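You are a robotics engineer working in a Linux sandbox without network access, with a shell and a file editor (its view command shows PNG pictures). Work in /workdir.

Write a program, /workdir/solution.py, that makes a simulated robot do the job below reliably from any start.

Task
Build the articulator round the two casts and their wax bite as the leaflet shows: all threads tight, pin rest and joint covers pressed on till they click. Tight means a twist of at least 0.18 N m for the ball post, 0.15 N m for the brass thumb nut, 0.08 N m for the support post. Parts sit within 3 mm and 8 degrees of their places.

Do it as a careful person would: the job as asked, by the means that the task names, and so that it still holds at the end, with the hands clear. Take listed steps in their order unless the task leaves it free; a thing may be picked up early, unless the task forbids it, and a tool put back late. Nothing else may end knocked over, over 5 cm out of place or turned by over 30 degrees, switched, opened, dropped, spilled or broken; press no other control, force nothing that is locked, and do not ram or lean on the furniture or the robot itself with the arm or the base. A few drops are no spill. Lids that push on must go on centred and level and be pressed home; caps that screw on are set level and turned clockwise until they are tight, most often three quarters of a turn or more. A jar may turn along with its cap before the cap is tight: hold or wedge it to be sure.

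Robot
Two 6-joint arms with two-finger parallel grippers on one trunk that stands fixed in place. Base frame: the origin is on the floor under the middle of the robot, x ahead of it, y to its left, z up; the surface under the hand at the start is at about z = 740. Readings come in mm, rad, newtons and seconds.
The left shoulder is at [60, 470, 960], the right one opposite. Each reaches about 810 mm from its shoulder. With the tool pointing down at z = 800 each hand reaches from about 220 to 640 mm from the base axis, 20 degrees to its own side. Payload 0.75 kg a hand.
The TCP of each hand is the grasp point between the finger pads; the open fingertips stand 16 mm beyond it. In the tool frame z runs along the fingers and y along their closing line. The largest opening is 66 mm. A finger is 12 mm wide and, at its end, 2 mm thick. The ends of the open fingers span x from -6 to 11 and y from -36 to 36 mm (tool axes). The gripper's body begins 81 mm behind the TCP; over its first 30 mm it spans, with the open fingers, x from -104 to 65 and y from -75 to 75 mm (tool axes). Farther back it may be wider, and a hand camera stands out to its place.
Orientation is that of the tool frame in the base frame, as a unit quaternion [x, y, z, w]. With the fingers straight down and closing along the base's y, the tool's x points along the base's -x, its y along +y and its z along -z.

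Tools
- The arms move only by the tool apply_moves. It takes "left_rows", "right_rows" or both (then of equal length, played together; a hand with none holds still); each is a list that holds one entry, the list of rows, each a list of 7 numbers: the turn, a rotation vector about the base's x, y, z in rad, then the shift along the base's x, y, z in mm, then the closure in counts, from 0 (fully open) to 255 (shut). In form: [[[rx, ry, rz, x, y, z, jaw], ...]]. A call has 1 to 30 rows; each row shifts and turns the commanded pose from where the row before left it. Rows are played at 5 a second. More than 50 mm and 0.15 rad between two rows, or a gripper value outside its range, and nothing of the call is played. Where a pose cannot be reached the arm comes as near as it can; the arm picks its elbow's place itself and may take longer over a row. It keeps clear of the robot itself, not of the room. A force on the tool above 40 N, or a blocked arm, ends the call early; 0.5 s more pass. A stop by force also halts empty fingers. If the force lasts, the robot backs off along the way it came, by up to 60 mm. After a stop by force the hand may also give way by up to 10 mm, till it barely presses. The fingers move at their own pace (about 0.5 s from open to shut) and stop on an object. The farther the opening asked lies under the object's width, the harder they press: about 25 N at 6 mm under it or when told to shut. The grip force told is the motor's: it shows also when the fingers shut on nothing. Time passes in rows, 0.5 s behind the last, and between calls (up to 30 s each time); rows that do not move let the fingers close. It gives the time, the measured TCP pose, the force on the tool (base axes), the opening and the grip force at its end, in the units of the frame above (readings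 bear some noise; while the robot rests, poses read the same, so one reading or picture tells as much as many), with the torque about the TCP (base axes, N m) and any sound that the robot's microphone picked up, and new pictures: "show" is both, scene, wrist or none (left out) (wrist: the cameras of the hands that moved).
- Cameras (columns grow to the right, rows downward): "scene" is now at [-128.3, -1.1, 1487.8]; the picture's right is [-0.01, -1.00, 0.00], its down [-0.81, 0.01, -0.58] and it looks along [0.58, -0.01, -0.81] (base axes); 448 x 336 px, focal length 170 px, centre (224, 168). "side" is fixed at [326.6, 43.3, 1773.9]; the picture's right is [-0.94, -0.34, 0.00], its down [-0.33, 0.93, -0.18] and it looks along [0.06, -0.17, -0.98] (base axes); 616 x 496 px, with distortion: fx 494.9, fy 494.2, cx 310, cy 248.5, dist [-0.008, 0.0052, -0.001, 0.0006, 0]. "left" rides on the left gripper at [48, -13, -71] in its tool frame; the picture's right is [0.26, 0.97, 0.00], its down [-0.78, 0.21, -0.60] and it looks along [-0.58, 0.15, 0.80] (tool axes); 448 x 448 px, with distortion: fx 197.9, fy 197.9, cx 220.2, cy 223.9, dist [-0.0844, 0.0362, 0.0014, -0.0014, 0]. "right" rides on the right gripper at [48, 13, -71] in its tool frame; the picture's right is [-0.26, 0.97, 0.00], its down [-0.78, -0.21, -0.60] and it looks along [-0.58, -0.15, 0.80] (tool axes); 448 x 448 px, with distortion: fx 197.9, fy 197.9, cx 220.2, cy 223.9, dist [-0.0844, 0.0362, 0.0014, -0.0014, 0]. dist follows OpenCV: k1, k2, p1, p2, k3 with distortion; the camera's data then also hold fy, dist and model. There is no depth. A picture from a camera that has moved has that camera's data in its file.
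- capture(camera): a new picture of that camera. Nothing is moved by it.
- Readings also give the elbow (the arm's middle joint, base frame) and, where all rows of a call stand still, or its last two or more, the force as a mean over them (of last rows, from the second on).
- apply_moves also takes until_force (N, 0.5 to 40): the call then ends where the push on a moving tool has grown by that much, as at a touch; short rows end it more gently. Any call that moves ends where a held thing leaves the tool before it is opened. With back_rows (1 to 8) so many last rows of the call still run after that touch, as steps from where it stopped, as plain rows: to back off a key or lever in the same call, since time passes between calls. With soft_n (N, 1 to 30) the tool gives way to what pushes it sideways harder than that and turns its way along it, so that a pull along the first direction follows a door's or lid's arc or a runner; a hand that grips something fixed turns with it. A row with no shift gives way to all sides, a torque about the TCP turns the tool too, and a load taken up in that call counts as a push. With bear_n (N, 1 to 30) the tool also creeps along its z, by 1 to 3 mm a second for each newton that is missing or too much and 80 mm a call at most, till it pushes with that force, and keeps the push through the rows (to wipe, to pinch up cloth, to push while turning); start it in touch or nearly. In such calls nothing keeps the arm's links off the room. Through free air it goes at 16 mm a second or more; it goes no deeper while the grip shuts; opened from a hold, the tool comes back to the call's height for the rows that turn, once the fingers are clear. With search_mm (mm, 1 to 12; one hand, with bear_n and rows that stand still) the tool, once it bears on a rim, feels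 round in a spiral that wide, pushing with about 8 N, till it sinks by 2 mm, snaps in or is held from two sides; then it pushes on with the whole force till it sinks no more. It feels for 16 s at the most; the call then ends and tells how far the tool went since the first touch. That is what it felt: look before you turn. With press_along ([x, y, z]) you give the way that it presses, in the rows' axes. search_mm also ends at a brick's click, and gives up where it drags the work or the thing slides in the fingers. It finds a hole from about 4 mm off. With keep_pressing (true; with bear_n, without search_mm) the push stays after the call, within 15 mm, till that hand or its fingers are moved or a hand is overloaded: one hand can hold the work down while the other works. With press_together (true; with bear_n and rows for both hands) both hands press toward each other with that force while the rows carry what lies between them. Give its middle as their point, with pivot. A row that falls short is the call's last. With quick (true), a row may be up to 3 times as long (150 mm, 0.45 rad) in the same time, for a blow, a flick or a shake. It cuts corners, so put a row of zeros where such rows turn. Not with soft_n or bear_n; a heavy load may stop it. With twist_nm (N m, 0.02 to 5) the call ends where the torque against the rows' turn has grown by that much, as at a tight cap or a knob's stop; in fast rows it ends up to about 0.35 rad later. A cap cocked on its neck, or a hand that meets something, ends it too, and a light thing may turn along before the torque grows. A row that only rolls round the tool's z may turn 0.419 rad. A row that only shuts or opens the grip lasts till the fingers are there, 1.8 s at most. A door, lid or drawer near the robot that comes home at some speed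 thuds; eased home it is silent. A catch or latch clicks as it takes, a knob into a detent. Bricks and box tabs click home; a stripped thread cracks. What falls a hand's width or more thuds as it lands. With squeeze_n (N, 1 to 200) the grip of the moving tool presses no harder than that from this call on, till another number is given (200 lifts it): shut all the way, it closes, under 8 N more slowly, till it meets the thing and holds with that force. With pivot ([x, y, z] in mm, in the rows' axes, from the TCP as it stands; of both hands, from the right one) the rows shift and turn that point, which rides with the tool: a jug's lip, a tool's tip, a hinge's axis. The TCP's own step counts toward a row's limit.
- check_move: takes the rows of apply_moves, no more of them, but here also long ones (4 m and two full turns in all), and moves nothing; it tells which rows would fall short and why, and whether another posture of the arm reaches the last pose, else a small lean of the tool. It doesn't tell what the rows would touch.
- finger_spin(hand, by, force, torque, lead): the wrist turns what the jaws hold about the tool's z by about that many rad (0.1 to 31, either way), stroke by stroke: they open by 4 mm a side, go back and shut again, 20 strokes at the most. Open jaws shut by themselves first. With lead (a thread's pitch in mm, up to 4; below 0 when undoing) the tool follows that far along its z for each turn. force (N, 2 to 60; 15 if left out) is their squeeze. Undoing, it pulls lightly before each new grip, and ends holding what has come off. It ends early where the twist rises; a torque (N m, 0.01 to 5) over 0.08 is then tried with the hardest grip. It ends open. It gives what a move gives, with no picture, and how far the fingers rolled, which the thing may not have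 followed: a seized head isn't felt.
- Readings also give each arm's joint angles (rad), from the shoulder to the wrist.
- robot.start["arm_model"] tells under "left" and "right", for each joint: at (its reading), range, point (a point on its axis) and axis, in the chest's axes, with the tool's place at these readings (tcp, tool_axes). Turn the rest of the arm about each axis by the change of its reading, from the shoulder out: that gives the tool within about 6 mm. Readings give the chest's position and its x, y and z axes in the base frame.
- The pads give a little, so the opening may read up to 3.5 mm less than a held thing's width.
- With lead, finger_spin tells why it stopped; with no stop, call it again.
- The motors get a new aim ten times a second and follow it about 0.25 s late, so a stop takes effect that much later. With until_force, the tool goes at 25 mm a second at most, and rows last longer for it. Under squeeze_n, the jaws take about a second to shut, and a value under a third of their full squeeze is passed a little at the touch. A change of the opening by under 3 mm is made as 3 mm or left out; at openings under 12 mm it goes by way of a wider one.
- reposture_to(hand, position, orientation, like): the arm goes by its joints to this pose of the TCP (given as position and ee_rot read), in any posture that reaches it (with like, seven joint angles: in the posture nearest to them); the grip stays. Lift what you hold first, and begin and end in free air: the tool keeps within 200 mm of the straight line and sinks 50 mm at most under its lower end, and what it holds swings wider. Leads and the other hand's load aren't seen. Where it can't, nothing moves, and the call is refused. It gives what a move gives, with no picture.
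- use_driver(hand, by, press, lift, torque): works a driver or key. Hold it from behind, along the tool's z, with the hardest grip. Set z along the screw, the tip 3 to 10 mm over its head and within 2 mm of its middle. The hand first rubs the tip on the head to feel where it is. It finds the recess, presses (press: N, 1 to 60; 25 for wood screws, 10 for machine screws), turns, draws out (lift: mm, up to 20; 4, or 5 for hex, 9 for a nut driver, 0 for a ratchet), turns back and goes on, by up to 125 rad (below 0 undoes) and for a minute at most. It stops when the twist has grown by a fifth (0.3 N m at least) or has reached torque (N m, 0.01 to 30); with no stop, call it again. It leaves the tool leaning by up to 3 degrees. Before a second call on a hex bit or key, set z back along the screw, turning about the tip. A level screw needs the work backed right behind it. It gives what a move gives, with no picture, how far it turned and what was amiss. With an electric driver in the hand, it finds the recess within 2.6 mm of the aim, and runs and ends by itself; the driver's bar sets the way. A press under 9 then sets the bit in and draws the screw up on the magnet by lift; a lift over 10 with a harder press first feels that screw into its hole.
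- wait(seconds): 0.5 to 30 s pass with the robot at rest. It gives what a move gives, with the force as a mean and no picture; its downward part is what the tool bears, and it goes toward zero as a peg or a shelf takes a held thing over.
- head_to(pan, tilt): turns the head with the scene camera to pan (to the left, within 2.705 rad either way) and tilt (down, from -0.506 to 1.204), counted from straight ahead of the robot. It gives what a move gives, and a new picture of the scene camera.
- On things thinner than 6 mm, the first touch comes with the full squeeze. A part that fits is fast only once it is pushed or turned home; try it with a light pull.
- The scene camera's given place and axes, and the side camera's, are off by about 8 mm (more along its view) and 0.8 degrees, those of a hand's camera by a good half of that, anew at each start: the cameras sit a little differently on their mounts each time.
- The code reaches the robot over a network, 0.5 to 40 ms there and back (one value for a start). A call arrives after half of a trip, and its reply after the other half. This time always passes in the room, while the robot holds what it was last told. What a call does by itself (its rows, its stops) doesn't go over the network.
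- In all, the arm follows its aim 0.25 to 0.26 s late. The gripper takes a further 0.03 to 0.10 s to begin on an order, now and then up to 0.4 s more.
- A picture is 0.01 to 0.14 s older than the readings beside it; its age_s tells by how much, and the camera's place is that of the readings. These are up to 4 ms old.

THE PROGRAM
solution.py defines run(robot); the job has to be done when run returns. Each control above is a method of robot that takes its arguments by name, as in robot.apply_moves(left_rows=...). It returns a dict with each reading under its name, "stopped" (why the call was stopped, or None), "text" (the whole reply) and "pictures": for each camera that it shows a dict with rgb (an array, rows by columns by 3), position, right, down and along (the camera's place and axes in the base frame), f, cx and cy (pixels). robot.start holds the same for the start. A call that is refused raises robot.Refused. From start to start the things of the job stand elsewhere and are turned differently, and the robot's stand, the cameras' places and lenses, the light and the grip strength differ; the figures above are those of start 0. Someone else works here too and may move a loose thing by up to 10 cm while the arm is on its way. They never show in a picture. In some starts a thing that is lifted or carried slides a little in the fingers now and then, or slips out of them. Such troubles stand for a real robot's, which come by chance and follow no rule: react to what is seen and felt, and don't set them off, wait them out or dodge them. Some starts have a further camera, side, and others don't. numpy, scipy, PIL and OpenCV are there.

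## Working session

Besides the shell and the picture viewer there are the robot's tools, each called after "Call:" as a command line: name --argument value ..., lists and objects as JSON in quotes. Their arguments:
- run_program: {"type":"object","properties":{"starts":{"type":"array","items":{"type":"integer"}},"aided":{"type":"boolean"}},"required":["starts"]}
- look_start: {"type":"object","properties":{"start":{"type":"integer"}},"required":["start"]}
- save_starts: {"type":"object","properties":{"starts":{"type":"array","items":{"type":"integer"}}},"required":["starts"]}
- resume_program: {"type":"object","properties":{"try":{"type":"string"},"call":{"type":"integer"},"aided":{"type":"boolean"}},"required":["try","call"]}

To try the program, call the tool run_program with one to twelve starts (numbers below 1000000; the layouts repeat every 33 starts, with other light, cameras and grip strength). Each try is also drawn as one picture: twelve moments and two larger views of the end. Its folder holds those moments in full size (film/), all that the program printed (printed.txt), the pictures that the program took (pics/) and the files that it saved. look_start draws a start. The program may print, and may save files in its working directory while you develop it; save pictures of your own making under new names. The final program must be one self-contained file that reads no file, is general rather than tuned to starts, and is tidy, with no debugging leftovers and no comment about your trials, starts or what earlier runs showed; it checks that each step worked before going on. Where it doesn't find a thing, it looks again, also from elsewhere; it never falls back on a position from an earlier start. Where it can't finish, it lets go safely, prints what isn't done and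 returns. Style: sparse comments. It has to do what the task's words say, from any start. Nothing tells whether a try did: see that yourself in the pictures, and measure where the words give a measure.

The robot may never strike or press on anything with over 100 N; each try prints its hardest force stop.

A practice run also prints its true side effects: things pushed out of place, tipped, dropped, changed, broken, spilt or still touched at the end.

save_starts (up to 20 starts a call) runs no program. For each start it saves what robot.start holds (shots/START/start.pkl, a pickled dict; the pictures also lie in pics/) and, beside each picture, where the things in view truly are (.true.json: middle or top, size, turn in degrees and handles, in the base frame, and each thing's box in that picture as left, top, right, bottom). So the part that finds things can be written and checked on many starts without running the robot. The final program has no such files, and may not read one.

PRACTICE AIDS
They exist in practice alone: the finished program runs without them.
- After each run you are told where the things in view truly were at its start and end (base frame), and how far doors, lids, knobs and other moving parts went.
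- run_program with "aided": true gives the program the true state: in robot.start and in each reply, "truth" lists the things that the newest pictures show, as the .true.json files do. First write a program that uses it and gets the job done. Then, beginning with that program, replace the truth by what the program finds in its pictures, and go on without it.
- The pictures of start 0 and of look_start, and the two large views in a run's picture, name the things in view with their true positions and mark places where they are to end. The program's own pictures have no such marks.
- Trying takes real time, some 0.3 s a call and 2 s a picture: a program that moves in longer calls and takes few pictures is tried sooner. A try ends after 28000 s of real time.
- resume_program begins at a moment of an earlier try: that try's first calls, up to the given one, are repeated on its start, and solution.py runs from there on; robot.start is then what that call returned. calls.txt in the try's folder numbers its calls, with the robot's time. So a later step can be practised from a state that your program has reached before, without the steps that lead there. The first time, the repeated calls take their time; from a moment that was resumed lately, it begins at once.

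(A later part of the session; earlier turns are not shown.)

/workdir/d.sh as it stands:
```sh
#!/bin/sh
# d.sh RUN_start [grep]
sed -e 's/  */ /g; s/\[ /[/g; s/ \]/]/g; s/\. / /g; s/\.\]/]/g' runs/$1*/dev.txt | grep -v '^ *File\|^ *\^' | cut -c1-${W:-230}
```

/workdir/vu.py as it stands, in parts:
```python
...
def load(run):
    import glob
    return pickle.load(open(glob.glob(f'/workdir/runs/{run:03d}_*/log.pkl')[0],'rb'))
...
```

```bash
cd /workdir; cat src/d_picture.py src/g_finder.py; cat dev.py
```

```text
# ---------------------------------------------------------------- pictures and their edges

def log_colour(rgb):
    """Log brightness, red over green and blue over green."""
    L = np.log(np.maximum(rgb, 0) + 8.0)
    return np.stack([np.log(np.maximum(rgb, 0).mean(-1) + 8.0), L[..., 0] - L[..., 1], L[..., 2] - L[..., 1]], -1)


class Picture:
    def __init__(self, data):
        self.rgb = np.asarray(data['rgb'], np.float32)
        self.focal = np.array([data['f'], data.get('fy', data['f'])], float)
        self.centre = np.array([data['cx'], data['cy']], float)
        self.dist = np.array(data.get('dist', np.zeros(5)), float)
        self.size = np.array(self.rgb.shape[1::-1])
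        self.soft = log_colour(cv2.GaussianBlur(self.rgb, (0, 0), 0.9)).astype(np.float32)

    def project(self, points):
        depth = np.maximum(points[..., 2], 1e-3)
        x, y = np.clip(points[..., 0] / depth, -2.5, 2.5), np.clip(points[..., 1] / depth, -2.5, 2.5)
        k1, k2, p1, p2, k3 = self.dist
        r = x * x + y * y
        bent = np.stack([x * k + 2 * p1 * x * y + p2 * (r + 2 * x * x),
                         y * k + p1 * (r + 2 * y * y) + 2 * p2 * x * y], -1)
        return np.where(points[..., 2:] > 5, bent * self.focal + self.centre, -1e3)

    def rays(self, pixels):
        flat = ((np.asarray(pixels, float) - self.centre) / self.focal).reshape(-1, 1, 2)
        if not len(flat):
            return np.zeros((0, 3))
        xy = cv2.undistortPointsIter(flat, np.eye(3), self.dist, None, None, (3, 15, 1e-8))[:, 0]
        return np.c_[xy, np.ones(len(xy))]

    def inside(self, pixels, margin=4):
        return ((pixels > margin) & (pixels < self.size - 1 - margin)).all(-1)

    def sample(self, pixels, image=None):
        image = self.rgb if image is None else image
        at = [pixels[..., 1], pixels[..., 0]]
        if image.ndim == 2:
            return map_coordinates(image, at, order=1, mode='nearest')
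        return np.stack([map_coordinates(image[..., c], at, order=1, mode='nearest') for c in range(3)], -1)

    def profiles(self, pixels, normals, steps):
        """Colours along each normal, averaged a little along the edge."""
        line = pixels[:, None] + normals[:, None] * steps[None, :, None]
        along = normals[:, None, ::-1] * (1, -1)
        return sum(self.sample(line + k * along) for k in (-1, 0, 1)) / 3


GRAZING = 0.3  # Seen more flatly than this, the glossy blue paint mirrors the bench.


def cast(scene, rays):
    """For rays from the camera through (shape, pose in the camera) pairs: depth, colour, normal, owner."""
    n = len(rays)
    depth, colour = np.full(n, np.inf), np.full(n, COLOUR_INDEX['table'])
    normal, owner = np.zeros((n, 3)), np.full(n, -1)
    length = np.linalg.norm(rays, axis=1)
    for number, (shape, T) in enumerate(scene):
        eye, local = inv(T)[:3, 3], rays @ T[:3, :3]

        def passing(chosen, centre, radius):
            to = centre - eye
            ahead = np.maximum(local[chosen] @ to / length[chosen], 0)
            return chosen[to @ to - ahead ** 2 < radius ** 2]

        near = passing(np.arange(n), (shape.low + shape.high) / 2, np.linalg.norm(shape.high - shape.low) / 2)
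        for solid in shape.solids if len(near) else ():
            i = passing(near, solid.centre, solid.radius)
            if not len(i):
                continue
            slope = local[i] @ solid.normals.T
            slope[slope == 0] = 1e-12
            t = (solid.offsets - solid.normals @ eye) / slope
            entries = np.where(slope < 0, t, -np.inf)
            enter, leave = entries.max(1), np.where(slope > 0, t, np.inf).min(1)
            hit = (enter < leave) & (enter > 0) & (enter < depth[i])
            i = i[hit]
            depth[i], colour[i], owner[i] = enter[hit], COLOUR_INDEX[solid.colour], number
            normal[i] = solid.normals[entries[hit].argmax(1)] @ T[:3, :3].T
            if solid.colour == 'blue':
                colour[i[-(normal[i] * rays[i]).sum(1) < GRAZING * length[i]]] = COLOUR_INDEX['table']
    return depth, colour, normal, owner


def edge_points(picture, shape, T, spacing=3.0):
    """Points along the outlines and creases of a shape: edge number and the share along that edge."""
    a, b, n1, n2 = shape.edges.transpose(1, 0, 2)
    eye = inv(T)[:3, 3] - a
    front1, front2 = (n1 * eye).sum(1) > 0, (n2 * eye).sum(1) > 0
    drawn = np.flatnonzero((front1 != front2) | (front1 & ((n1 * n2).sum(1) < 0.8)))
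    ends = [carry(T, p[drawn]) for p in (a, b)]
    ends = [p[:, :2] / np.maximum(p[:, 2:], 15) * picture.focal for p in ends]
    lengths = np.minimum(np.linalg.norm(ends[1] - ends[0], axis=1), 500)
    total = np.cumsum(lengths)
    if not len(total):
        return drawn, total
    at = np.arange(spacing / 2, total[-1], spacing)
    k = np.searchsorted(total, at)
    return drawn[k], 1 - (total[k] - at) / lengths[k]


def rounding(sight, tangent, n1, n2):
    """How far a sharp edge appears shifted when it is rounded with a radius of one."""
    cos = (n1 * n2).sum(1, keepdims=True)
    across = unit(np.cross(sight, tangent))
    across *= np.sign((across * (n1 + n2)).sum(1, keepdims=True))
    crease = ((sight * n1).sum(1, keepdims=True) > 0) & ((sight * n2).sum(1, keepdims=True) > 0)
    return (cos < 0.8) * (np.where(crease, unit(n1 + n2), across) - (n1 + n2) / (1 + cos))


class Edges:
    """The visible edge points of the chosen members of a scene, with the colours on both sides."""

    def __init__(self, picture, scene, chosen):
        parts = []
        for number in chosen:
            shape, T = scene[number]
            edge, share = edge_points(picture, shape, T)
            a, b, n1, n2 = shape.edges[edge].transpose(1, 0, 2)
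            local = a + (b - a) * share[:, None]
            inset = rounding(inv(T)[:3, 3] - local, unit(b - a), n1, n2) * shape.fillet
            parts.append((np.full(len(edge), number), edge, share, inset @ T[:3, :3].T, carry(T, local),
                          unit(b - a) @ T[:3, :3].T, (n1 + n2) @ T[:3, :3].T))
        self.picture = picture
        self.owner, self.edge, self.share, self.inset, self.point, self.tangent, outward = map(
            np.concatenate, zip(*parts))
        self.pixel = picture.project(self.point)
        along = unit(picture.project(self.point + 0.01 * self.tangent) - self.pixel)
        self.normal = along[:, ::-1] * (1, -1)
        outward = picture.project(self.point + 0.01 * outward) - self.pixel
        self.normal *= np.where((outward * self.normal).sum(1) < 0, -1, 1)[:, None]
        self.keep(picture.inside(self.pixel))
        self.keep(cast(scene, self.point / self.point[:, 2:])[0] > self.point[:, 2] - 0.4)
        probes = self.pixel[None] + np.array([-2.2, -0.4, 0.4, 2.2])[:, None, None] * self.normal
        depth, colour, normal, _ = (v.reshape(4, len(self.owner), *v.shape[1:])
                                    for v in cast(scene, picture.rays(probes)))
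        self.inner, self.outer = colour[1], colour[2]
        clean = (colour[0] == colour[1]) & (colour[2] == colour[3]) & (colour != COLOUR_INDEX['hand']).all(0)
        bend = (normal[:-1] * normal[1:]).sum(-1)
        step = np.abs(np.minimum(depth[1], 1e4) - np.minimum(depth[2], 1e4)) > 5
        crease = ((bend[1] < 0.8) | step) & (bend[0] > 0.8) & (bend[2] > 0.8)
        expected = COLOURS[self.inner] - COLOURS[self.outer]
        weights = expected / (COLOUR_SPREADS[self.inner] ** 2 + COLOUR_SPREADS[self.outer] ** 2)
        contrast = (weights * expected).sum(1)
        self.known, self.weights = contrast > 4, weights / np.maximum(contrast, 1e-6)[:, None]
        self.point += self.inset
        self.pixel = picture.project(self.point)
        self.keep(clean & ((self.inner != self.outer) | crease & (self.inner != COLOUR_INDEX['table'])))

    def keep(self, chosen):
        for name, value in vars(self).items():
            if isinstance(value, np.ndarray):
                setattr(self, name, value[chosen])

    def responses(self, reach):
        """How well a step at each half pixel along the normal matches the colours expected there."""
        steps = np.arange(-reach - 4, reach + 4.01, 0.5)
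        profile = self.picture.profiles(self.pixel, self.normal, steps)
        L = log_colour(profile)
        change = (L[:, 3:-13] + L[:, 5:-11] - L[:, 11:-5] - L[:, 13:-3]) / 2
        shade = np.abs(L[:, 6:-10, 0] - L[:, 10:-6, 0]) / 0.2
        return profile, steps, np.where(self.known[:, None], (change * self.weights[:, None]).sum(-1), shade)

    def search(self, shifts):
        """How well the edges match the picture when they are moved by each of these whole pixels."""
        chosen = np.unique(np.linspace(0, len(self.owner) - 1, 120).astype(int))
        known, soft = self.known[chosen], self.picture.soft
        sides = []
        for side in (-1.8, 1.8):
            at = np.rint(self.pixel[chosen] + side * self.normal[chosen]).astype(int)[:, None] + shifts
            at = np.clip(at, 0, self.picture.size - 1)
            sides.append(soft[at[..., 1], at[..., 0]])
        change = sides[0] - sides[1]
        match = np.where(known[:, None], (change * self.weights[chosen, None]).sum(-1), np.abs(change[..., 0]) / 0.4)
        return np.average(np.clip(np.minimum(match, 2.6 - match), 0, 1), 0, np.where(known, 1, 0.3))

    def measure(self, reach):
        """Finds each edge within its reach in pixels: sets `found` and `seen`, the plane through it."""
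        reach = np.broadcast_to(reach, self.owner.shape)
        profile, steps, response = self.responses(int(np.ceil(reach.max(initial=1))) + 1)
        offsets = steps[8:-8]
        peak = np.zeros(response.shape, bool)
        peak[:, 1:-1] = (response[:, 1:-1] >= response[:, :-2]) & (response[:, 1:-1] > response[:, 2:])
        away = np.abs(offsets) / (reach[:, None] + 0.5)
        score = np.where(peak & (away <= 1) & (response > 0.3), np.minimum(response, 1) * (1 - 0.6 * away ** 2), 0)
        best, rows = score.argmax(1), np.arange(len(score))
        self.found = score[rows, best] > 0
        self.strength = np.minimum(response[rows, best], 1)
        self.offset = refine_steps(profile, steps, best + 8, self.known)
        self.seen = self.picture.rays(self.pixel + self.normal * self.offset[:, None])
        plane = np.cross(self.seen, self.tangent)
        plane /= np.linalg.norm(plane[:, :2], axis=1, keepdims=True) + 1e-9
        self.plane = plane * np.sign((plane[:, :2] * self.normal).sum(1))[:, None] * self.picture.focal[0]


def refine_steps(profile, steps, index, by_hue):
    """Sub-pixel place of a colour step, blind to shading on either side where the hues differ."""
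    rows = np.arange(len(profile))
    inner, outer = profile[rows, index - 4], profile[rows, index + 4]
    shading = 0.15 * by_hue[:, None, None]
    spread = 9 * np.eye(3) + shading ** 2 * (inner[:, :, None] * inner[:, None] + outer[:, :, None] * outer[:, None])
    weights = np.linalg.solve(spread, (outer - inner)[:, :, None])
    rise = np.maximum(np.diff((profile @ weights)[..., 0], axis=1), 0)
    middles, place = (steps[1:] + steps[:-1]) / 2, steps[index]
    for _ in range(4):
        w = rise * np.exp(-0.5 * ((middles - place[:, None]) / 1.3) ** 2) + 1e-12
        place = (w * middles).sum(1) / w.sum(1)
    return np.clip(place, steps[index] - 1.5, steps[index] + 1.5)


def finger_outline(width):
    """Points on the fingers' outlines as the wrist camera sees them, their tangents and outward ways."""
    lines = [((5.8, 0, 16), (0.1, 0, 16), (0, 1, 3), Z),
             ((-0.99, -0.06, 16), (-24.87, 6.54, -50), (0.04, 0.95, 24), -X),
             ((8.56, 2.4, 16), (18.97, 24.05, -35), (0.04, 0.75, 20), X + Z),
             ((24.1, 20, -41.83), (24.1, 30, -41.83), (0, 1, 6), X + Z)]
    found = []
    for mirror in np.array([[1, 1, 1], [1, -1, 1]]):
        for a, b, span, outward in lines:
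            along = np.subtract(b, a)
            found += [np.array([a + along * t + Y * width / 2, unit(along), outward]) * mirror
                      for t in np.linspace(*span)]
    return np.array(found).transpose(1, 0, 2)


def fit_mount(nominal, views):
    """The camera's place on the hand, from the fingers' outlines in (picture, opening) pairs."""
    def projected(step, picture, width):
        T = inv(nominal @ pose(rot(step[3:]), step[:3]))
        points, tangents, outward = finger_outline(width)
        pixel, ahead, out = (picture.project(carry(T, points + 0.01 * v)) for v in (0, tangents, outward))
        normal = unit(ahead - pixel)[:, ::-1] * (1, -1)
        return pixel, normal * np.sign((normal * (out - pixel)).sum(1))[:, None]

    greys = [picture.rgb.mean(2) / np.percentile(picture.rgb.mean(2), 65) for picture, _ in views]
    grid = np.mgrid[-9:9.1:1.5, -9:9.1:1.5, -18:18.1:2].reshape(3, -1).T
    scores = 0
    for (picture, width), grey in zip(views, greys):
        blurred, normal = cv2.GaussianBlur(np.minimum(grey, 0.6), (0, 0), 2), projected(np.zeros(6), picture, width)[1]
        pixel = picture.project(carry(inv(nominal), finger_outline(width)[0]) - grid[:, None])
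        rise = picture.sample(pixel + 3 * normal, blurred) - picture.sample(pixel - 3 * normal, blurred)
        scores = scores + (rise * picture.inside(pixel, 0)).sum(1)
    step, prior = np.r_[grid[scores.argmax()], 0, 0, 0], np.diag(np.repeat([4, 0.006], 3) ** -2.0)
    for reach in (5, 4, 3, 2, 2, 2):
        A, b = prior.copy(), -prior @ step
        for (picture, width), grey in zip(views, greys):
            pixel, normal = projected(step, picture, width)
            steps = np.arange(-reach - 3, reach + 3.01, 0.5)
            profile = picture.profiles(pixel, normal, steps)
            shade = profile.mean(2) * grey.mean() / picture.rgb.mean()
            rise = (shade[:, 8:-4] - shade[:, 4:-8]) * (shade[:, 4:-8] < 0.55)
            offset = refine_steps(profile, steps, rise.argmax(1) + 6, np.zeros(len(pixel)))
            J = np.array([((projected(step + e, picture, width)[0] - pixel) * normal).sum(1)
                          for e in np.eye(6) * 1e-4]).T / 1e-4
            weight = (rise.max(1) > 0.12) * picture.inside(pixel) / (0.06 + (offset / reach) ** 2)
            A, b = A + J.T @ (J * weight[:, None]), b + J.T @ (weight * offset)
        step = step + np.linalg.solve(A, b)
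    return nominal @ pose(rot(step[3:]), step[:3])


# ---------------------------------------------------------------- finding parts

# For each kind: how many there are, the colours that give it away, their middle and its turns to try.
SIGNS = {
    'green': (1, ['green'], (0, 0, 8), 1), 'red': (1, ['red'], (0, 0, 7), 1), 'rest': (1, ['orange'], (0, 0, 9), 1),
    'upper': (1, ['sky'], (0, 2, 18), 24), 'lower': (1, ['yellow', 'brass'], (0, 2, 11), 24),
    'wax': (1, ['pink'], (0, -3, 6), 24), 'base': (1, ['blue'], (0, 14, 10), 120), 'bar': (1, ['blue'], (0, 0, 7), 60),
    'arm': (1, ['blue'], (0, 27, 6), 120), 'plaster': (2, ['white'], (0, 2, 12), 24),
    'nut': (1, ['brass', 'yellow'], (0, 0, 7), 1), 'ball': (2, ['brass', 'yellow'], (0, 0, 9), 1),
    'cover': (2, ['black'], (0, 0, 8), 1), 'pin': (1, ['red'], (0, 0, 121), 1),
    'pillar': (2, ['black'], (0, 0, 70), 1), 'support': (1, ['black'], (0, 0, 38), 1),
}
HOLDER_FLOOR = 6.0
BENCH = np.array([[250, -720], [770, 480]])
BENCH_GRID = np.mgrid[BENCH[0, 0]:BENCH[1, 0]:10, BENCH[0, 1]:BENCH[1, 1]:10].transpose(1, 2, 0)
PLAIN = ['table', 'blue', 'sky', 'green', 'red', 'orange', 'pink', 'yellow', 'brass', 'white', 'black']


class Finder:
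    """Finds parts that stand upright on the bench in one view and adds them to the belief."""

    def __init__(self, view):
        self.view, self.belief, self.picture = view, view.belief, view.picture
        columns, rows = self.picture.size
        self.rays = self.picture.rays(np.mgrid[:rows, :columns][::-1].transpose(1, 2, 0)).reshape(rows, columns, 3)
        hands = cast(view.scene()[len(self.belief.bodies):], self.rays[::2, ::2].reshape(-1, 3))[3] >= 0
        hands = cv2.resize(hands.reshape(rows // 2, -1).astype(np.uint8), (columns, rows))
        self.hidden = cv2.dilate(hands, np.ones((3, 3))) > 0
        ground = self.ground(self.rays, TABLE)[..., :2]
        bench = ((ground > BENCH[0] + 60) & (ground < BENCH[1] - 110)).all(-1) & ~self.hidden
        colours = self.picture.soft - np.median(self.picture.soft[bench if bench.sum() > 500 else ~self.hidden], 0)
        index = np.array([COLOUR_INDEX[name] for name in PLAIN])
        cost = [(((colours - COLOURS[i]) / COLOUR_SPREADS[i]) ** 2).sum(-1) + 2 * np.log(COLOUR_SPREADS[i]).sum()
                for i in index]
        self.colour = np.where(self.hidden, COLOUR_INDEX['hand'], index[np.argmin(cost, 0)])

    def ground(self, rays, height):
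        camera = self.view.camera
        way = rays @ camera[:3, :3].T
        return camera[:3, 3] + way * ((height - camera[2, 3]) / np.minimum(way[..., 2], -1e-3))[..., None]

    def bare_bench(self):
        """Which cells of the bench grid show the bench top."""
        points = carry(inv(self.view.camera), np.pad(BENCH_GRID, ((0, 0), (0, 0), (0, 1)), constant_values=TABLE))
        pixels = self.picture.project(points)
        bare = cv2.erode(np.uint8(self.colour == COLOUR_INDEX['table']), np.ones((3, 3)))
        return (self.picture.sample(pixels, np.float32(bare)) > 0.99) & self.picture.inside(pixels) & (points[..., 2] < 400)

    def blobs(self, kind, floor):
        """Patches of a kind's colour that no known part explains, with the place each stands for."""
        _, colours, middle, _ = SIGNS[kind]
        mask = np.isin(self.colour, [COLOUR_INDEX[name] for name in colours]).astype(np.uint8)
        count, labels, stats, centres = cv2.connectedComponentsWithStats(cv2.morphologyEx(mask, cv2.MORPH_OPEN, np.ones((2, 2))))
        known = self.view.scene()
        for number in np.flatnonzero(stats[1:, 4] >= 12) + 1:
            place = self.ground(self.picture.rays(centres[number])[0], floor + middle[2])
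            scale = carry(inv(self.view.camera), place)[2] / self.picture.focal[0]
            if (place[:2] < BENCH[0]).any() or (place[:2] > BENCH[1]).any() or not 0.2 < scale < 1.7:
                continue
            blob = labels == number
            if 0.35 < stats[number, 4] * scale ** 2 / SIGN_AREAS[kind] < 3.2:
                if (cast(known, self.rays[blob][::3])[3] >= 0).mean() < 0.5:
                    yield blob, place

    def plans(self, kind, blob, place):
        """Poses worth trying: a flat part's plan is matched to the blob, others are turned on the spot."""
        _, colours, middle, turns = SIGNS[kind]
        yaws = np.arange(turns) * PERIODS.get(kind, 2 * np.pi) / turns
        if colours != ['blue']:
            return [pose(rot(Z * yaw), place) @ pose(p=np.negative(middle)) for yaw in yaws]
        grid = place + 2 * np.mgrid[:1, -90:91, -90:91][::-1, 0].transpose(1, 2, 0)
        pixels = self.picture.project(carry(inv(self.view.camera), grid))
        evidence = self.picture.sample(pixels, np.where(self.hidden, 0, blob * 2 - 1.0)) * self.picture.inside(pixels, 0)
        found = []
        for yaw in yaws:
            T, plan = turn(Z, yaw) @ pose(p=np.negative(middle)), np.zeros((121, 121), np.float32)
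            for solid in SHAPES[kind].solids:
                cv2.fillConvexPoly(plan, cv2.convexHull(np.int32(carry(T, solid.corners)[:, :2] * 8 + 960)), 1, 8, 4)
            _, score, _, at = cv2.minMaxLoc(cv2.matchTemplate(np.float32(evidence), plan, cv2.TM_CCORR))
            found.append((score, pose(p=grid[at[1] + 60, at[0] + 60]) @ T))
        return [T for _, T in sorted(found, key=lambda entry: -entry[0])[:5]]

    def best_pose(self, kind, blob, place):
        camera, hands = self.view.camera, self.view.scene()[len(self.belief.bodies):]
        reach = int(np.clip(40 * SHAPES[kind].high[0] / carry(inv(camera), place)[2], 3, 8))
        shifts = np.mgrid[-reach:reach + 1, -reach:reach + 1].reshape(2, -1).T
        best = 0, None
        for T in self.plans(kind, blob, place):
            edges = Edges(self.picture, [(SHAPES[kind], inv(camera) @ T)] + hands, [0])
            if len(edges.owner) >= 10:
                score = edges.search(shifts)
                if score.max() > best[0]:
                    pixel = self.picture.project(carry(inv(camera), place)) + shifts[score.argmax()]
                    best = score.max(), pose(p=self.ground(self.picture.rays(pixel)[0], place[2]) - place) @ T
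        return best

    def agreement(self, body, blob):
        """Overlap of the blob with the body's own colour, share of the body in view, share of bench round it."""
        scene = self.view.scene()
        corners = self.picture.project(carry(scene[self.belief.bodies.index(body)][1], body.shape.corners))
        low, high = np.clip([corners.min(0) - 8, corners.max(0) + 9], 0, self.picture.size).astype(int)
        box = np.s_[low[1]:high[1], low[0]:high[0]]
        size = self.colour[box].shape
        if not min(size):
            return 0, 0, 0, 0
        _, colour, _, owner = cast(scene, self.rays[box].reshape(-1, 3))
        own = (owner == self.belief.bodies.index(body)).reshape(size)
        names = SIGNS[body.kind][1] + ['hole'] * (body.kind == 'pillar')
        drawn = own & np.isin(colour, [COLOUR_INDEX[name] for name in names]).reshape(size)
        overlap = (drawn & blob[box]).sum() / max(drawn.sum() + (blob.sum() - (own & blob[box]).sum()), 1)
        inside = self.picture.inside(corners, 0)
        seen = inside.sum() - self.hidden[tuple(corners[inside].astype(int).T[::-1])].sum()
        ring = (cv2.dilate(own.astype(np.uint8), np.ones((13, 13))) > cv2.dilate(own.astype(np.uint8), np.ones((5, 5))))
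        ring &= (owner < 0).reshape(size)
        dull = [COLOUR_INDEX[name] for name in names + ['table', 'white', 'black', 'hand']]
        foreign = (own & ~np.isin(self.colour[box], dull)).sum() / max(own.sum(), 1)
        bench = (self.colour[box][ring] == COLOUR_INDEX['table']).sum() / max(ring.sum(), 1)
        return overlap, seen / len(corners), bench, 1 - foreign

    def find(self, kind):
        """Adds the most convincing new part of this kind to the belief and returns it, or None."""
        held_up = kind in ('pin', 'pillar')
        floor = TABLE + HOLDER_FLOOR * held_up
        tried = [(*self.best_pose(kind, blob, place), blob) for blob, place in self.blobs(kind, floor)]
        for score, T, blob in sorted(tried, key=lambda entry: -entry[0]):
            if score < 0.3:
                break
            before, body = self.belief.state(), Body(kind, T)
            self.belief.add(body, spread(2, 0.1, 0.1, 8))
            self.tie_to_camera(body)
            self.view.settle([body], 5)
            marks = np.r_[body.fit or 0, self.agreement(body, blob)]
            if DEBUG: print('   try', kind, np.round(body.pose[:2, 3]), round(score, 2), marks)
            if (marks > PASS_MARKS.get(kind, (0.65, 0.6, 0.6, 0.45, 0.8))).all():
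                if kind in BOSSES:
                    self.view.spin(body)
                return body
            self.belief.remove(body)
            self.belief.restore(before)
        return None

    def find_missing(self):
        """Looks for every kind of which a part is unknown or lost. A find takes the nearest lost one's place."""
        for kind, (count, *_) in SIGNS.items():
            while True:
                own = [body for body in self.belief.bodies if body.kind == kind]
                lost = [body for body in own if body.lost and body.parent is Bench]
                new = self.find(kind) if lost or len(own) < count else None
                if new is None:
                    break
                lost.sort(key=lambda body: np.linalg.norm(between(body.pose, new.pose)[:3]))
                if len(own) == count or (lost and np.linalg.norm(between(lost[0].pose, new.pose)[:3]) < 20):
                    self.belief.replace(lost[0], new)

    def tie_to_camera(self, body):
        """A new body's place on the bench is only as sure as the camera that saw it."""
        ray = body.pose[:3, 3] - self.view.camera[:3, 3]
        slide = np.zeros((6, 6))
        slide[[0, 1, 5], [0, 1, 5]] = 1
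        slide[:2, 2] = -ray[:2] / ray[2]
        F = np.eye(len(self.belief.P))
        F[body.slot] -= slide @ self.belief.relative(body, self.view.arm, Bench.pose)
        F[np.ix_(body.slot, body.slot)] = np.eye(6)
        self.belief.P = F @ self.belief.P @ F.T


SIGN_AREAS = {'green': 2500, 'red': 2400, 'rest': 1100, 'upper': 2900, 'lower': 2900, 'wax': 1700, 'base': 12500,
              'bar': 3800, 'arm': 7500, 'plaster': 2700, 'nut': 800, 'ball': 650, 'cover': 700, 'pin': 350,
              'pillar': 55, 'support': 110}
PASS_MARKS = {'plaster': (0.52, 0.68, 0.8, 0.6, 0.9), 'support': (0.62, 0.3, 0.9, 0.75, 0.9),
              'pillar': (0.62, 0.35, 0.9, 0.1, 0.85), 'pin': (0.6, 0.55, 0.8, 0, 0.8)}
DEBUG = False
import glob,pickle,json,time,sys,os
from vu import crop,sheet
for _f in sorted(glob.glob('/workdir/src/[a-z]_*.py')): exec(compile(open(_f).read(),_f,'exec'))
np.set_printoptions(precision=2,suppress=True,linewidth=200)
KIND={'articulator base':'base','pillar':'pillar','cross bar':'bar','green mounting plate':'green','plaster block':'plaster','lower cast':'lower','wax bite':'wax','upper cast':'upper','red mounting plate':'red','upper arm':'arm','guide pin':'pin','ball post':'ball','pin rest':'rest'}
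def truth_pose(x):
    k=KIND[x['name']];s=SHAPES[k];R=rot(Z*x['yaw']*DEG);m=(s.low+s.high)/2;m[2]=0
    return k,pose(R,np.r_[x['centre'][:2],x['foot_top_z'][0]]-R@m)
def truths(s):
    t={}
    for c in ('side','scene','left','right'):
        f=f'/workdir/shots/{s%33}/pics/000_{c}.true.json'
        if os.path.exists(f):
            for x in json.load(open(f))['things']:
                if x['name'] in KIND: t[(x['name'],tuple(x['centre']))]=x
    return [truth_pose(x) for x in t.values()]
def replies(d):
    log=pickle.load(open(d+'/log.pkl','rb'));nums=sorted({int(os.path.basename(f)[:3]) for f in glob.glob(d+'/pics/*.png')})
    k=0
    for n,kw,o in log:
        if o['pictures']:
            for h,p in o['pictures'].items(): p['rgb']=cv2.imread(f'{d}/pics/{nums[k]:03d}_{h}.png')[:,:,::-1]
            k+=1
    return log
def overlay(pic,E,s=2,box=(0,0,448,448),g=.8):
    a=crop(pic.rgb.astype(np.uint8),*box,s,g,0)
    for i in range(len(E.owner)):
        p=(E.pixel[i]-box[:2]+.5)*s;ok=E.found[i] and abs(E.offset[i])<1
        col=((0,255,0) if E.known[i] else (255,255,0)) if ok else ((0,0,255) if E.found[i] else (255,0,255))
        cv2.circle(a,tuple((p*16).astype(int)),16 if s>=2 else 8,col,-1,cv2.LINE_AA,4)
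    return a[::-1,::-1].copy()
def show(view,**kw):
    E=view.edges([b for b in view.belief.bodies]);E.measure(2.);return overlay(view.picture,E,**kw)
S7=[0,4,5,7,9,11,14,16,20,23,27,30]

exec(open('/workdir/devtail.py').read().split('class Logged')[0].split('def truth_pose')[0])
_t=open('/workdir/devtail.py').read();exec(_t[_t.index('def freeze'):_t.index('def checkpoint')])
class Run:
    def __init__(s,run):
        s.d=d=sorted(glob.glob(f'/workdir/runs/{run}*'))[0] if not os.path.isdir(f'/workdir/runs/{run}') else f'/workdir/runs/{run}'
        s.L=pickle.load(open(d+'/looks.pkl','rb'));s.log=pickle.load(open(d+'/log.pkl','rb'))
        fs=sorted(glob.glob(d+'/pics/*.png'));s.first=min(l[0] for l in s.L);n0=s.L[-1][0]
        pics=[(i,h) for i,(n,kw,o) in enumerate(s.log) if i for h in sorted(o['pictures'])]
        s.file=dict(zip(pics,fs[-len(pics):]));s.off=s.L[-1][0]-max(i for i,h in pics)
        if s.L[0][0]==0: s.off=0;s.file[0,'right']=d+'/pics/000_right.png'
    def view(s,n,track=False):
        n_,side,st,pd=[l for l in s.L if l[0]==n][-1]
        class R: start=s.log[0][2]
        R.start={**R.start};j=Job(R);st=dict(st);st['P']=st['P'].astype(float);thaw(j,st)
        rgb=cv2.imread(s.file[n-s.off,side])[:,:,::-1]
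        pic=Picture(dict(rgb=rgb,f=pd['focal'][0],fy=pd['focal'][1],cx=pd['centre'][0],cy=pd['centre'][1],dist=pd['dist']))
        v=View(j.belief,j.arms[side],pic);v.job=j
        if track:v.track()
        return v
    def truth(s,n,kind):
        return [x for x in s.log[n-s.off][2].get('truth',[]) if KIND.get(x['name'],x['name'])==kind]
np.set_printoptions(precision=2,suppress=True,linewidth=200)
def commands(r,side='right'):
    T=None;out={}
    for i,(n,kw,o) in enumerate(r.log):
        if n=='reposture_to' and kw['hand']==side: T=pose(Rotation.from_quat(kw['orientation']).as_matrix(),kw['position'])
        elif n=='apply_moves' and side+'_rows' in kw and T is not None:
            for row in kw[side+'_rows'][0]: T=moved(T,np.r_[row[3:6],row[:3]])
        if o.get('stopped') or n=='finger_spin': T=None
        for l in r.L:
            if l[0]==i+r.off and l[2]: T=l[2]['arms'][side=='right']['command']
        if T is not None and 'time' in o: out[i+r.off]=(joints_for(side,T),Arm(side,o).q,o)
    return out
```

```bash
cd /workdir; W=190 ./d.sh 016 | tail -60; ls runs | tail -8; ls start0 start0/pics; ls
```

```text
#180 483s regrip ball fit 0.68 B[-55 65.6 101.1] y89.8 t0.1 TRUE[-54.9 64.1 101.3] y36 t0 r w24.5 lean0 F[2 2 1] q5 3.06 lag -5821.83 Tz 0.05 31.3
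#180 483s base fit 0.91 W[390.5 -108.7 740] y-129.7 t0.3 TRUE[388.7 -112.3 740] y-129 t0
#181 486s stroke ball fit 0.68 B[-55 65.6 101.1] y89.8 t0.1 TRUE[-54.9 64.1 101.3] y80 t0 r w24.5 lean0 F[-7 -6 0] q5 2.28 lag 452.53 Tz -0.08 30.7
#181 486s base fit 0.91 W[390.5 -108.7 740] y-129.7 t0.3 TRUE[388.7 -112.3 740] y-129 t0
#184 491s regrip ball fit 0.68 B[-55 65.6 101.1] y89.8 t0.1 TRUE[-55.5 64.9 101.3] y80 t0 r w24.7 lean0 F[7 6 5] q5 3.06 lag -5826.23 Tz 0.03 30.6
#184 491s base fit 0.91 W[390.5 -108.7 740] y-129.7 t0.3 TRUE[388.7 -112.3 740] y-129 t0
#185 493s stroke ball fit 0.68 B[-55 65.6 101.1] y89.8 t0.1 TRUE[-54.9 64.1 102.3] y125 t0 r w24.7 lean0 F[-6 -6 0] q5 2.29 lag 447.62 Tz -0.04 31.1
#185 493s base fit 0.91 W[390.5 -108.7 740] y-129.7 t0.3 TRUE[388.7 -112.3 740] y-129 t0
#188 498s regrip ball fit 0.68 B[-55 65.6 101.1] y89.8 t0.1 TRUE[-55.5 64.9 101.3] y125 t0 r w24.5 lean0 F[-5 -5 0] q5 3.06 lag -5824.95 Tz 0.0 31.0
#188 498s base fit 0.91 W[390.5 -108.7 740] y-129.7 t0.3 TRUE[388.7 -112.3 740] y-129 t0
#189 500s stroke ball fit 0.68 B[-55 65.6 101.1] y89.8 t0.1 TRUE[-54.9 64.1 101.3] y170 t0 r w24.5 lean0 F[-8 -6 -0] q5 2.29 lag 448.77 Tz -0.04 30.5
#189 500s base fit 0.91 W[390.5 -108.7 740] y-129.7 t0.3 TRUE[388.7 -112.3 740] y-129 t0
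#192 505s regrip ball fit 0.68 B[-55 65.6 101.1] y89.8 t0.1 TRUE[-55.5 64.9 101.3] y169 t0 r w24.7 lean0 F[3 3 0] q5 3.06 lag -5822.51 Tz 0.02 31.0
#192 505s base fit 0.91 W[390.5 -108.7 740] y-129.7 t0.3 TRUE[388.7 -112.3 740] y-129 t0
#196 510s tighten ball fit 0.68 B[-55 65.6 101.1] y89.8 t0.1 TRUE[-55.5 64.9 101.3] y169 t0 r w24.7 lean1 F[-1 -1 1] q5 3.06 lag -3064.77 Tz 0.04 31.4
#196 510s base fit 0.91 W[390.5 -108.7 740] y-129.7 t0.3 TRUE[388.7 -112.3 740] y-129 t0
#197 511s tighten ball fit 0.68 B[-55 65.6 101.1] y89.8 t0.1 TRUE[-55.5 64.9 101.3] y168 t0 r w24.7 lean1 F[3 5 7] q5 3.06 lag -3054.19 Tz 0.05 31.1
#197 511s base fit 0.91 W[390.5 -108.7 740] y-129.7 t0.3 TRUE[388.7 -112.3 740] y-129 t0
#198 512s tighten ball fit 0.68 B[-55 65.6 101.1] y89.8 t0.1 TRUE[-55.5 64.9 101.3] y168 t0 r w24.7 lean1 F[2 4 7] q5 3.06 lag -3044.19 Tz 0.02 30.9
#198 512s base fit 0.91 W[390.5 -108.7 740] y-129.7 t0.3 TRUE[388.7 -112.3 740] y-129 t0
#199 513s tighten ball fit 0.68 B[-55 65.6 101.1] y89.8 t0.1 TRUE[-55.5 64.9 101.3] y168 t1 r w24.7 lean1 F[4 5 8] q5 3.06 lag -3034.94 Tz 0.05 30.9
#199 513s base fit 0.91 W[390.5 -108.7 740] y-129.7 t0.3 TRUE[388.7 -112.3 740] y-129 t0
#200 515s tighten ball fit 0.68 B[-55 65.6 101.1] y89.8 t0.1 TRUE[-55.5 64.9 101.3] y168 t1 r w24.7 lean1 F[5 6 8] q5 3.06 lag -3014.94 Tz 0.02 30.8
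#200 515s base fit 0.91 W[390.5 -108.7 740] y-129.7 t0.3 TRUE[388.7 -112.3 740] y-129 t0
#201 516s tighten ball fit 0.68 B[-55 65.6 101.1] y89.8 t0.1 TRUE[-55.5 64.9 101.3] y167 t1 r w24.7 lean2 F[0 3 7] q5 3.06 lag -2995.48 Tz -0.03 30.9
#201 516s base fit 0.91 W[390.5 -108.7 740] y-129.7 t0.3 TRUE[388.7 -112.3 740] y-129 t0
#202 517s tighten ball fit 0.68 B[-55 65.6 101.1] y89.8 t0.1 TRUE[-54.9 64.1 101.3] y167 t1 r w24.7 lean2 F[0 2 6] q5 3.06 lag -2975.48 Tz -0.01 30.9
#202 517s base fit 0.91 W[390.5 -108.7 740] y-129.7 t0.3 TRUE[389.7 -112.3 740] y-129 t0
#203 518s tighten ball fit 0.68 B[-55 65.6 101.1] y89.8 t0.1 TRUE[-54.9 64.1 101.3] y167 t1 r w24.7 lean2 F[7 10 9] q5 3.06 lag -2936.06 Tz 0.03 30.7
#203 518s base fit 0.91 W[390.5 -108.7 740] y-129.7 t0.3 TRUE[389.7 -112.3 740] y-129 t0
#204 519s tighten ball fit 0.68 B[-55 65.6 101.1] y89.8 t0.1 TRUE[-54.9 64.1 101.3] y166 t1 r w24.7 lean3 F[5 8 10] q5 3.06 lag -2876.02 Tz 0.03 30.9
#204 519s base fit 0.91 W[390.5 -108.7 740] y-129.7 t0.3 TRUE[389.7 -112.3 740] y-129 t0
#205 519s tighten ball fit 0.68 B[-55 65.6 101.1] y89.8 t0.1 TRUE[-54.9 64.1 101.3] y166 t1 r w24.7 lean3 F[1 4 7] q5 3.06 lag -2775.52 Tz 0.04 31.3
#205 519s base fit 0.91 W[390.5 -108.7 740] y-129.7 t0.3 TRUE[389.7 -112.3 740] y-129 t0
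#207 522s SEATED ball fit 0.79 B[-55.5 66.1 103.5] y90.7 t0.6 TRUE[-54.9 64.1 101.3] y166 t0 r w37.0 lean3 F[4 5 2] 1.15 7.3
CHECKPOINT step 5 call 207
#211 541s hover ball fit 0.89 W[479.1 8.4 740] y0.8 t0.1 TRUE[475 6 740.3] y-90 t0 l w40.8 lean17 F[-2 2 2]
#213 547s aim ball fit 0.8 W[479.1 8.4 740] y0.6 t0.1 TRUE[475 6 740.3] y-90 t0 l w40.8 lean18 F[2 -3 2] [0.2 -0.2 2.2 0 0 -0]
#214 548s aim ball fit 0.8 W[479.1 8.4 740] y0.5 t0.1 TRUE[475 6 740.3] y-90 t0 l w40.8 lean18 F[-8 10 2] [0.3 -0.3 1 -0 -0 -0]
#215 550s shut ball fit 0.79 W[479.1 8.5 740] y-0.1 t0.1 TRUE[474 6 740.3] y-90 t0 l w24.2 lean18 F[-9 10 2]
#216 552s lifted ball fit 0.81 W[477 9.4 763.4] y-0.3 t0.9 TRUE[473 7 764.3] y-90 t1 l w24.2 lean17 F[-0 -1 -5]
#219 560s down ball fit 0.83 W[330.8 18.8 740.5] y0.9 t0.2 TRUE[327 13 740.3] y-89 t0 l w24.2 lean18 F[-5 7 6]
#221 564s left ball fit 0.87 W[330.4 18.4 740] y1.5 t0.0 TRUE[327 13 740.3] y-89 t0 l w36.2 lean18 F[1 -1 -4]
#224 577s hover ball fit 0.83 W[330.3 18 740] y1.6 t0.0 TRUE[327 13 740.3] y-89 t0 r w40.8 lean2 F[-8 -17 29]
 #225 apply_moves {'show': 'wrist'} STOP stopped in row 2 (right hand): the force on the tool passed its limit at 54 N (the readings are from after the stop); the commanded pose is now the m
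Traceback (most recent call last):
<run_path>.Trouble: a move was stopped: stopped in row 2 (right hand): the force on the tool passed its limit at 54 N (the readings are from after the stop); the commanded pose is now the me
009_start1
010_start8
011_start8
012_start8
013_start8
014_start8
015_start8
016_start8
start0:
pics

start0/pics:
000_left.json
000_left.png
000_right.json
000_right.png
000_scene.json
000_scene.png
000_side.json
000_side.png
ba.py
ba5b.pkl
base0.py
cams5.pkl
ctl0.py
ctl1.py
ctl2.py
ctl3.py
ctl4.py
d.sh
dev.py
devtail.py
err5.pkl
errfit.py
errfit2.py
ex2.py
ex3.py
ex4.py
ex5.py
ex6.py
ex_common.py
finger.pkl
fitfinger.py
fitfinger2.py
geo.py
kin.py
lay.py
logr.py
mk.sh
pal.pkl
pal.py
pics
rect.py
refine.py
runs
shapes_dev.py
shots
solution.py
src
start0
sv.py
t1.py
t2.py
t3.out
t3.py
t4.py
t5.py
t6.py
t7.py
t8.py
t9.py
v
vu.py
```

```bash
cd /workdir; ls v | head -80; ls pics | head; python - <<'E'
import json
d=json.load(open('/workdir/shots/8/pics/000_side.true.json'))
print([k for k in d])
for t in d['things'][:40]: print({k:v for k,v in t.items() if k not in('box',)})
E
```

```text
a.png
b.png
c.png
['time_s', 'things']
{'name': 'articulator base', 'centre': [506.0, -162.0, 794.0], 'size': [144.0, 165.0, 108.0], 'yaw': -95.0, 'tilt': 0, 'foot_top_z': [740.0, 848.0]}
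{'name': 'pillar', 'centre': [528.0, 185.0, 781.0], 'size': [20.0, 20.0, 70.0], 'yaw': -90.0, 'tilt': 0, 'foot_top_z': [746.0, 816.0]}
{'name': 'pillar', 'centre': [476.0, 185.0, 781.0], 'size': [20.0, 20.0, 70.0], 'yaw': -90.0, 'tilt': 0, 'foot_top_z': [746.0, 816.0]}
{'name': 'cross bar', 'centre': [400.0, 37.0, 746.0], 'size': [140.0, 24.0, 12.0], 'yaw': -106.0, 'tilt': 0, 'foot_top_z': [740.0, 752.0]}
{'name': 'green mounting plate', 'centre': [349.0, -412.0, 747.0], 'size': [56.0, 56.0, 15.0], 'yaw': -80.0, 'tilt': 0, 'foot_top_z': [740.0, 755.0]}
{'name': 'plaster block', 'centre': [568.0, -308.0, 751.0], 'size': [58.0, 52.0, 22.0], 'yaw': -88.0, 'tilt': 0, 'foot_top_z': [740.0, 762.0]}
{'name': 'lower cast', 'centre': [490.0, -389.0, 752.0], 'size': [58.0, 52.0, 24.0], 'yaw': -77.0, 'tilt': 0, 'foot_top_z': [740.0, 764.0]}
{'name': 'wax bite', 'centre': [377.0, -301.0, 745.0], 'size': [59.0, 45.0, 11.0], 'yaw': -56.0, 'tilt': 0, 'foot_top_z': [740.0, 751.0]}
{'name': 'upper cast', 'centre': [458.0, -298.0, 754.0], 'size': [58.0, 52.0, 29.0], 'yaw': -88.0, 'tilt': 0, 'foot_top_z': [740.0, 769.0]}
{'name': 'plaster block', 'centre': [504.0, -504.0, 751.0], 'size': [58.0, 52.0, 22.0], 'yaw': -99.0, 'tilt': 0, 'foot_top_z': [740.0, 762.0]}
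{'name': 'red mounting plate', 'centre': [621.0, -436.0, 756.0], 'size': [56.0, 56.0, 32.0], 'yaw': -88.0, 'tilt': 0, 'foot_top_z': [740.0, 772.0]}
{'name': 'upper arm', 'centre': [587.0, 63.0, 751.0], 'size': [140.0, 155.0, 22.0], 'yaw': -90.0, 'tilt': 0, 'foot_top_z': [740.0, 762.0]}
{'name': 'guide pin', 'centre': [579.0, 186.0, 812.0], 'size': [16.0, 16.0, 131.0], 'yaw': -90.0, 'tilt': 2, 'foot_top_z': [746.0, 878.0]}
{'name': 'ball post', 'centre': [475.0, 6.0, 758.0], 'size': [26.0, 26.0, 36.0], 'yaw': -90.0, 'tilt': 0, 'foot_top_z': [740.0, 776.0]}
{'name': 'ball post', 'centre': [317.0, -133.0, 758.0], 'size': [26.0, 26.0, 36.0], 'yaw': -89.0, 'tilt': 0, 'foot_top_z': [740.0, 776.0]}
{'name': 'pin rest', 'centre': [344.0, -205.0, 748.0], 'size': [34.0, 34.0, 16.0], 'yaw': -102.0, 'tilt': 0, 'foot_top_z': [740.0, 756.0]}
```

```bash
cd /workdir; cat vu.py; ls pics/* | head; ls runs/005*; ls runs/016_start8 runs/016_start8/film | head -40
```

```text
import numpy as np, cv2, pickle
def load(run):
    import glob
    return pickle.load(open(glob.glob(f'/workdir/runs/{run:03d}_*/log.pkl')[0],'rb'))
def shots(log):
    out=[];last=log[0][2]
    for n,kw,o in log[1:]:
        if 'left_position' in o:last=o
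        if n=='capture':
            h=kw['camera'];out.append(dict(h=h,pic=o['pictures'][h],read=last,tag=o.get('tag'),truth=o.get('truth')))
    return out
def crop(rgb,x0,y0,x1,y1,s,gamma=1,grid=20):
    a=rgb[y0:y1,x0:x1,::-1].astype(np.float32)/255
    a=cv2.resize(a,None,fx=s,fy=s,interpolation=cv2.INTER_CUBIC).clip(0,1)**gamma
    a=(a*255).astype(np.uint8).copy()
    if grid:
        for x in range(-(-x0//grid)*grid,x1,grid):
            X=int((x-x0+.5)*s);cv2.line(a,(X,0),(X,8),(0,255,255));cv2.putText(a,str(x),(X-10,20),0,.35,(0,255,255))
            for y in range(-(-y0//grid)*grid,y1,grid): cv2.circle(a,(X,int((y-y0+.5)*s)),1,(0,255,255),-1)
        for y in range(-(-y0//grid)*grid,y1,grid):
            Y=int((y-y0+.5)*s);cv2.line(a,(0,Y),(8,Y),(0,255,255));cv2.putText(a,str(y),(10,Y+4),0,.35,(0,255,255))
    return a
def sheet(ims,f,w=3):
    H=max(i.shape[0] for i in ims);W=max(i.shape[1] for i in ims)
    ims=[np.pad(i,((0,H-i.shape[0]),(0,W-i.shape[1]),(0,0))) for i in ims]
    while len(ims)%w:ims.append(ims[0]*0)
    cv2.imwrite(f,np.vstack([np.hstack(ims[i:i+w]) for i in range(0,len(ims),w)]))
calls.txt
film
film.png
log.pkl
pics
printed.txt
solution.py
runs/016_start8:
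calls.txt
ck_411.9_437.3.pkl
ck_521.7_474.3.pkl
dev.txt
film
film.png
log.pkl
looks.pkl
pics
printed.txt
solution.py

runs/016_start8/film:
00_37s.png
01_66s.png
02_83s.png
03_107s.png
04_139s.png
05_166s.png
06_216s.png
07_265s.png
08_328s.png
09_410s.png
10_486s.png
11_578s.pngls: cannot access 'pics/*': No such file or directory
```

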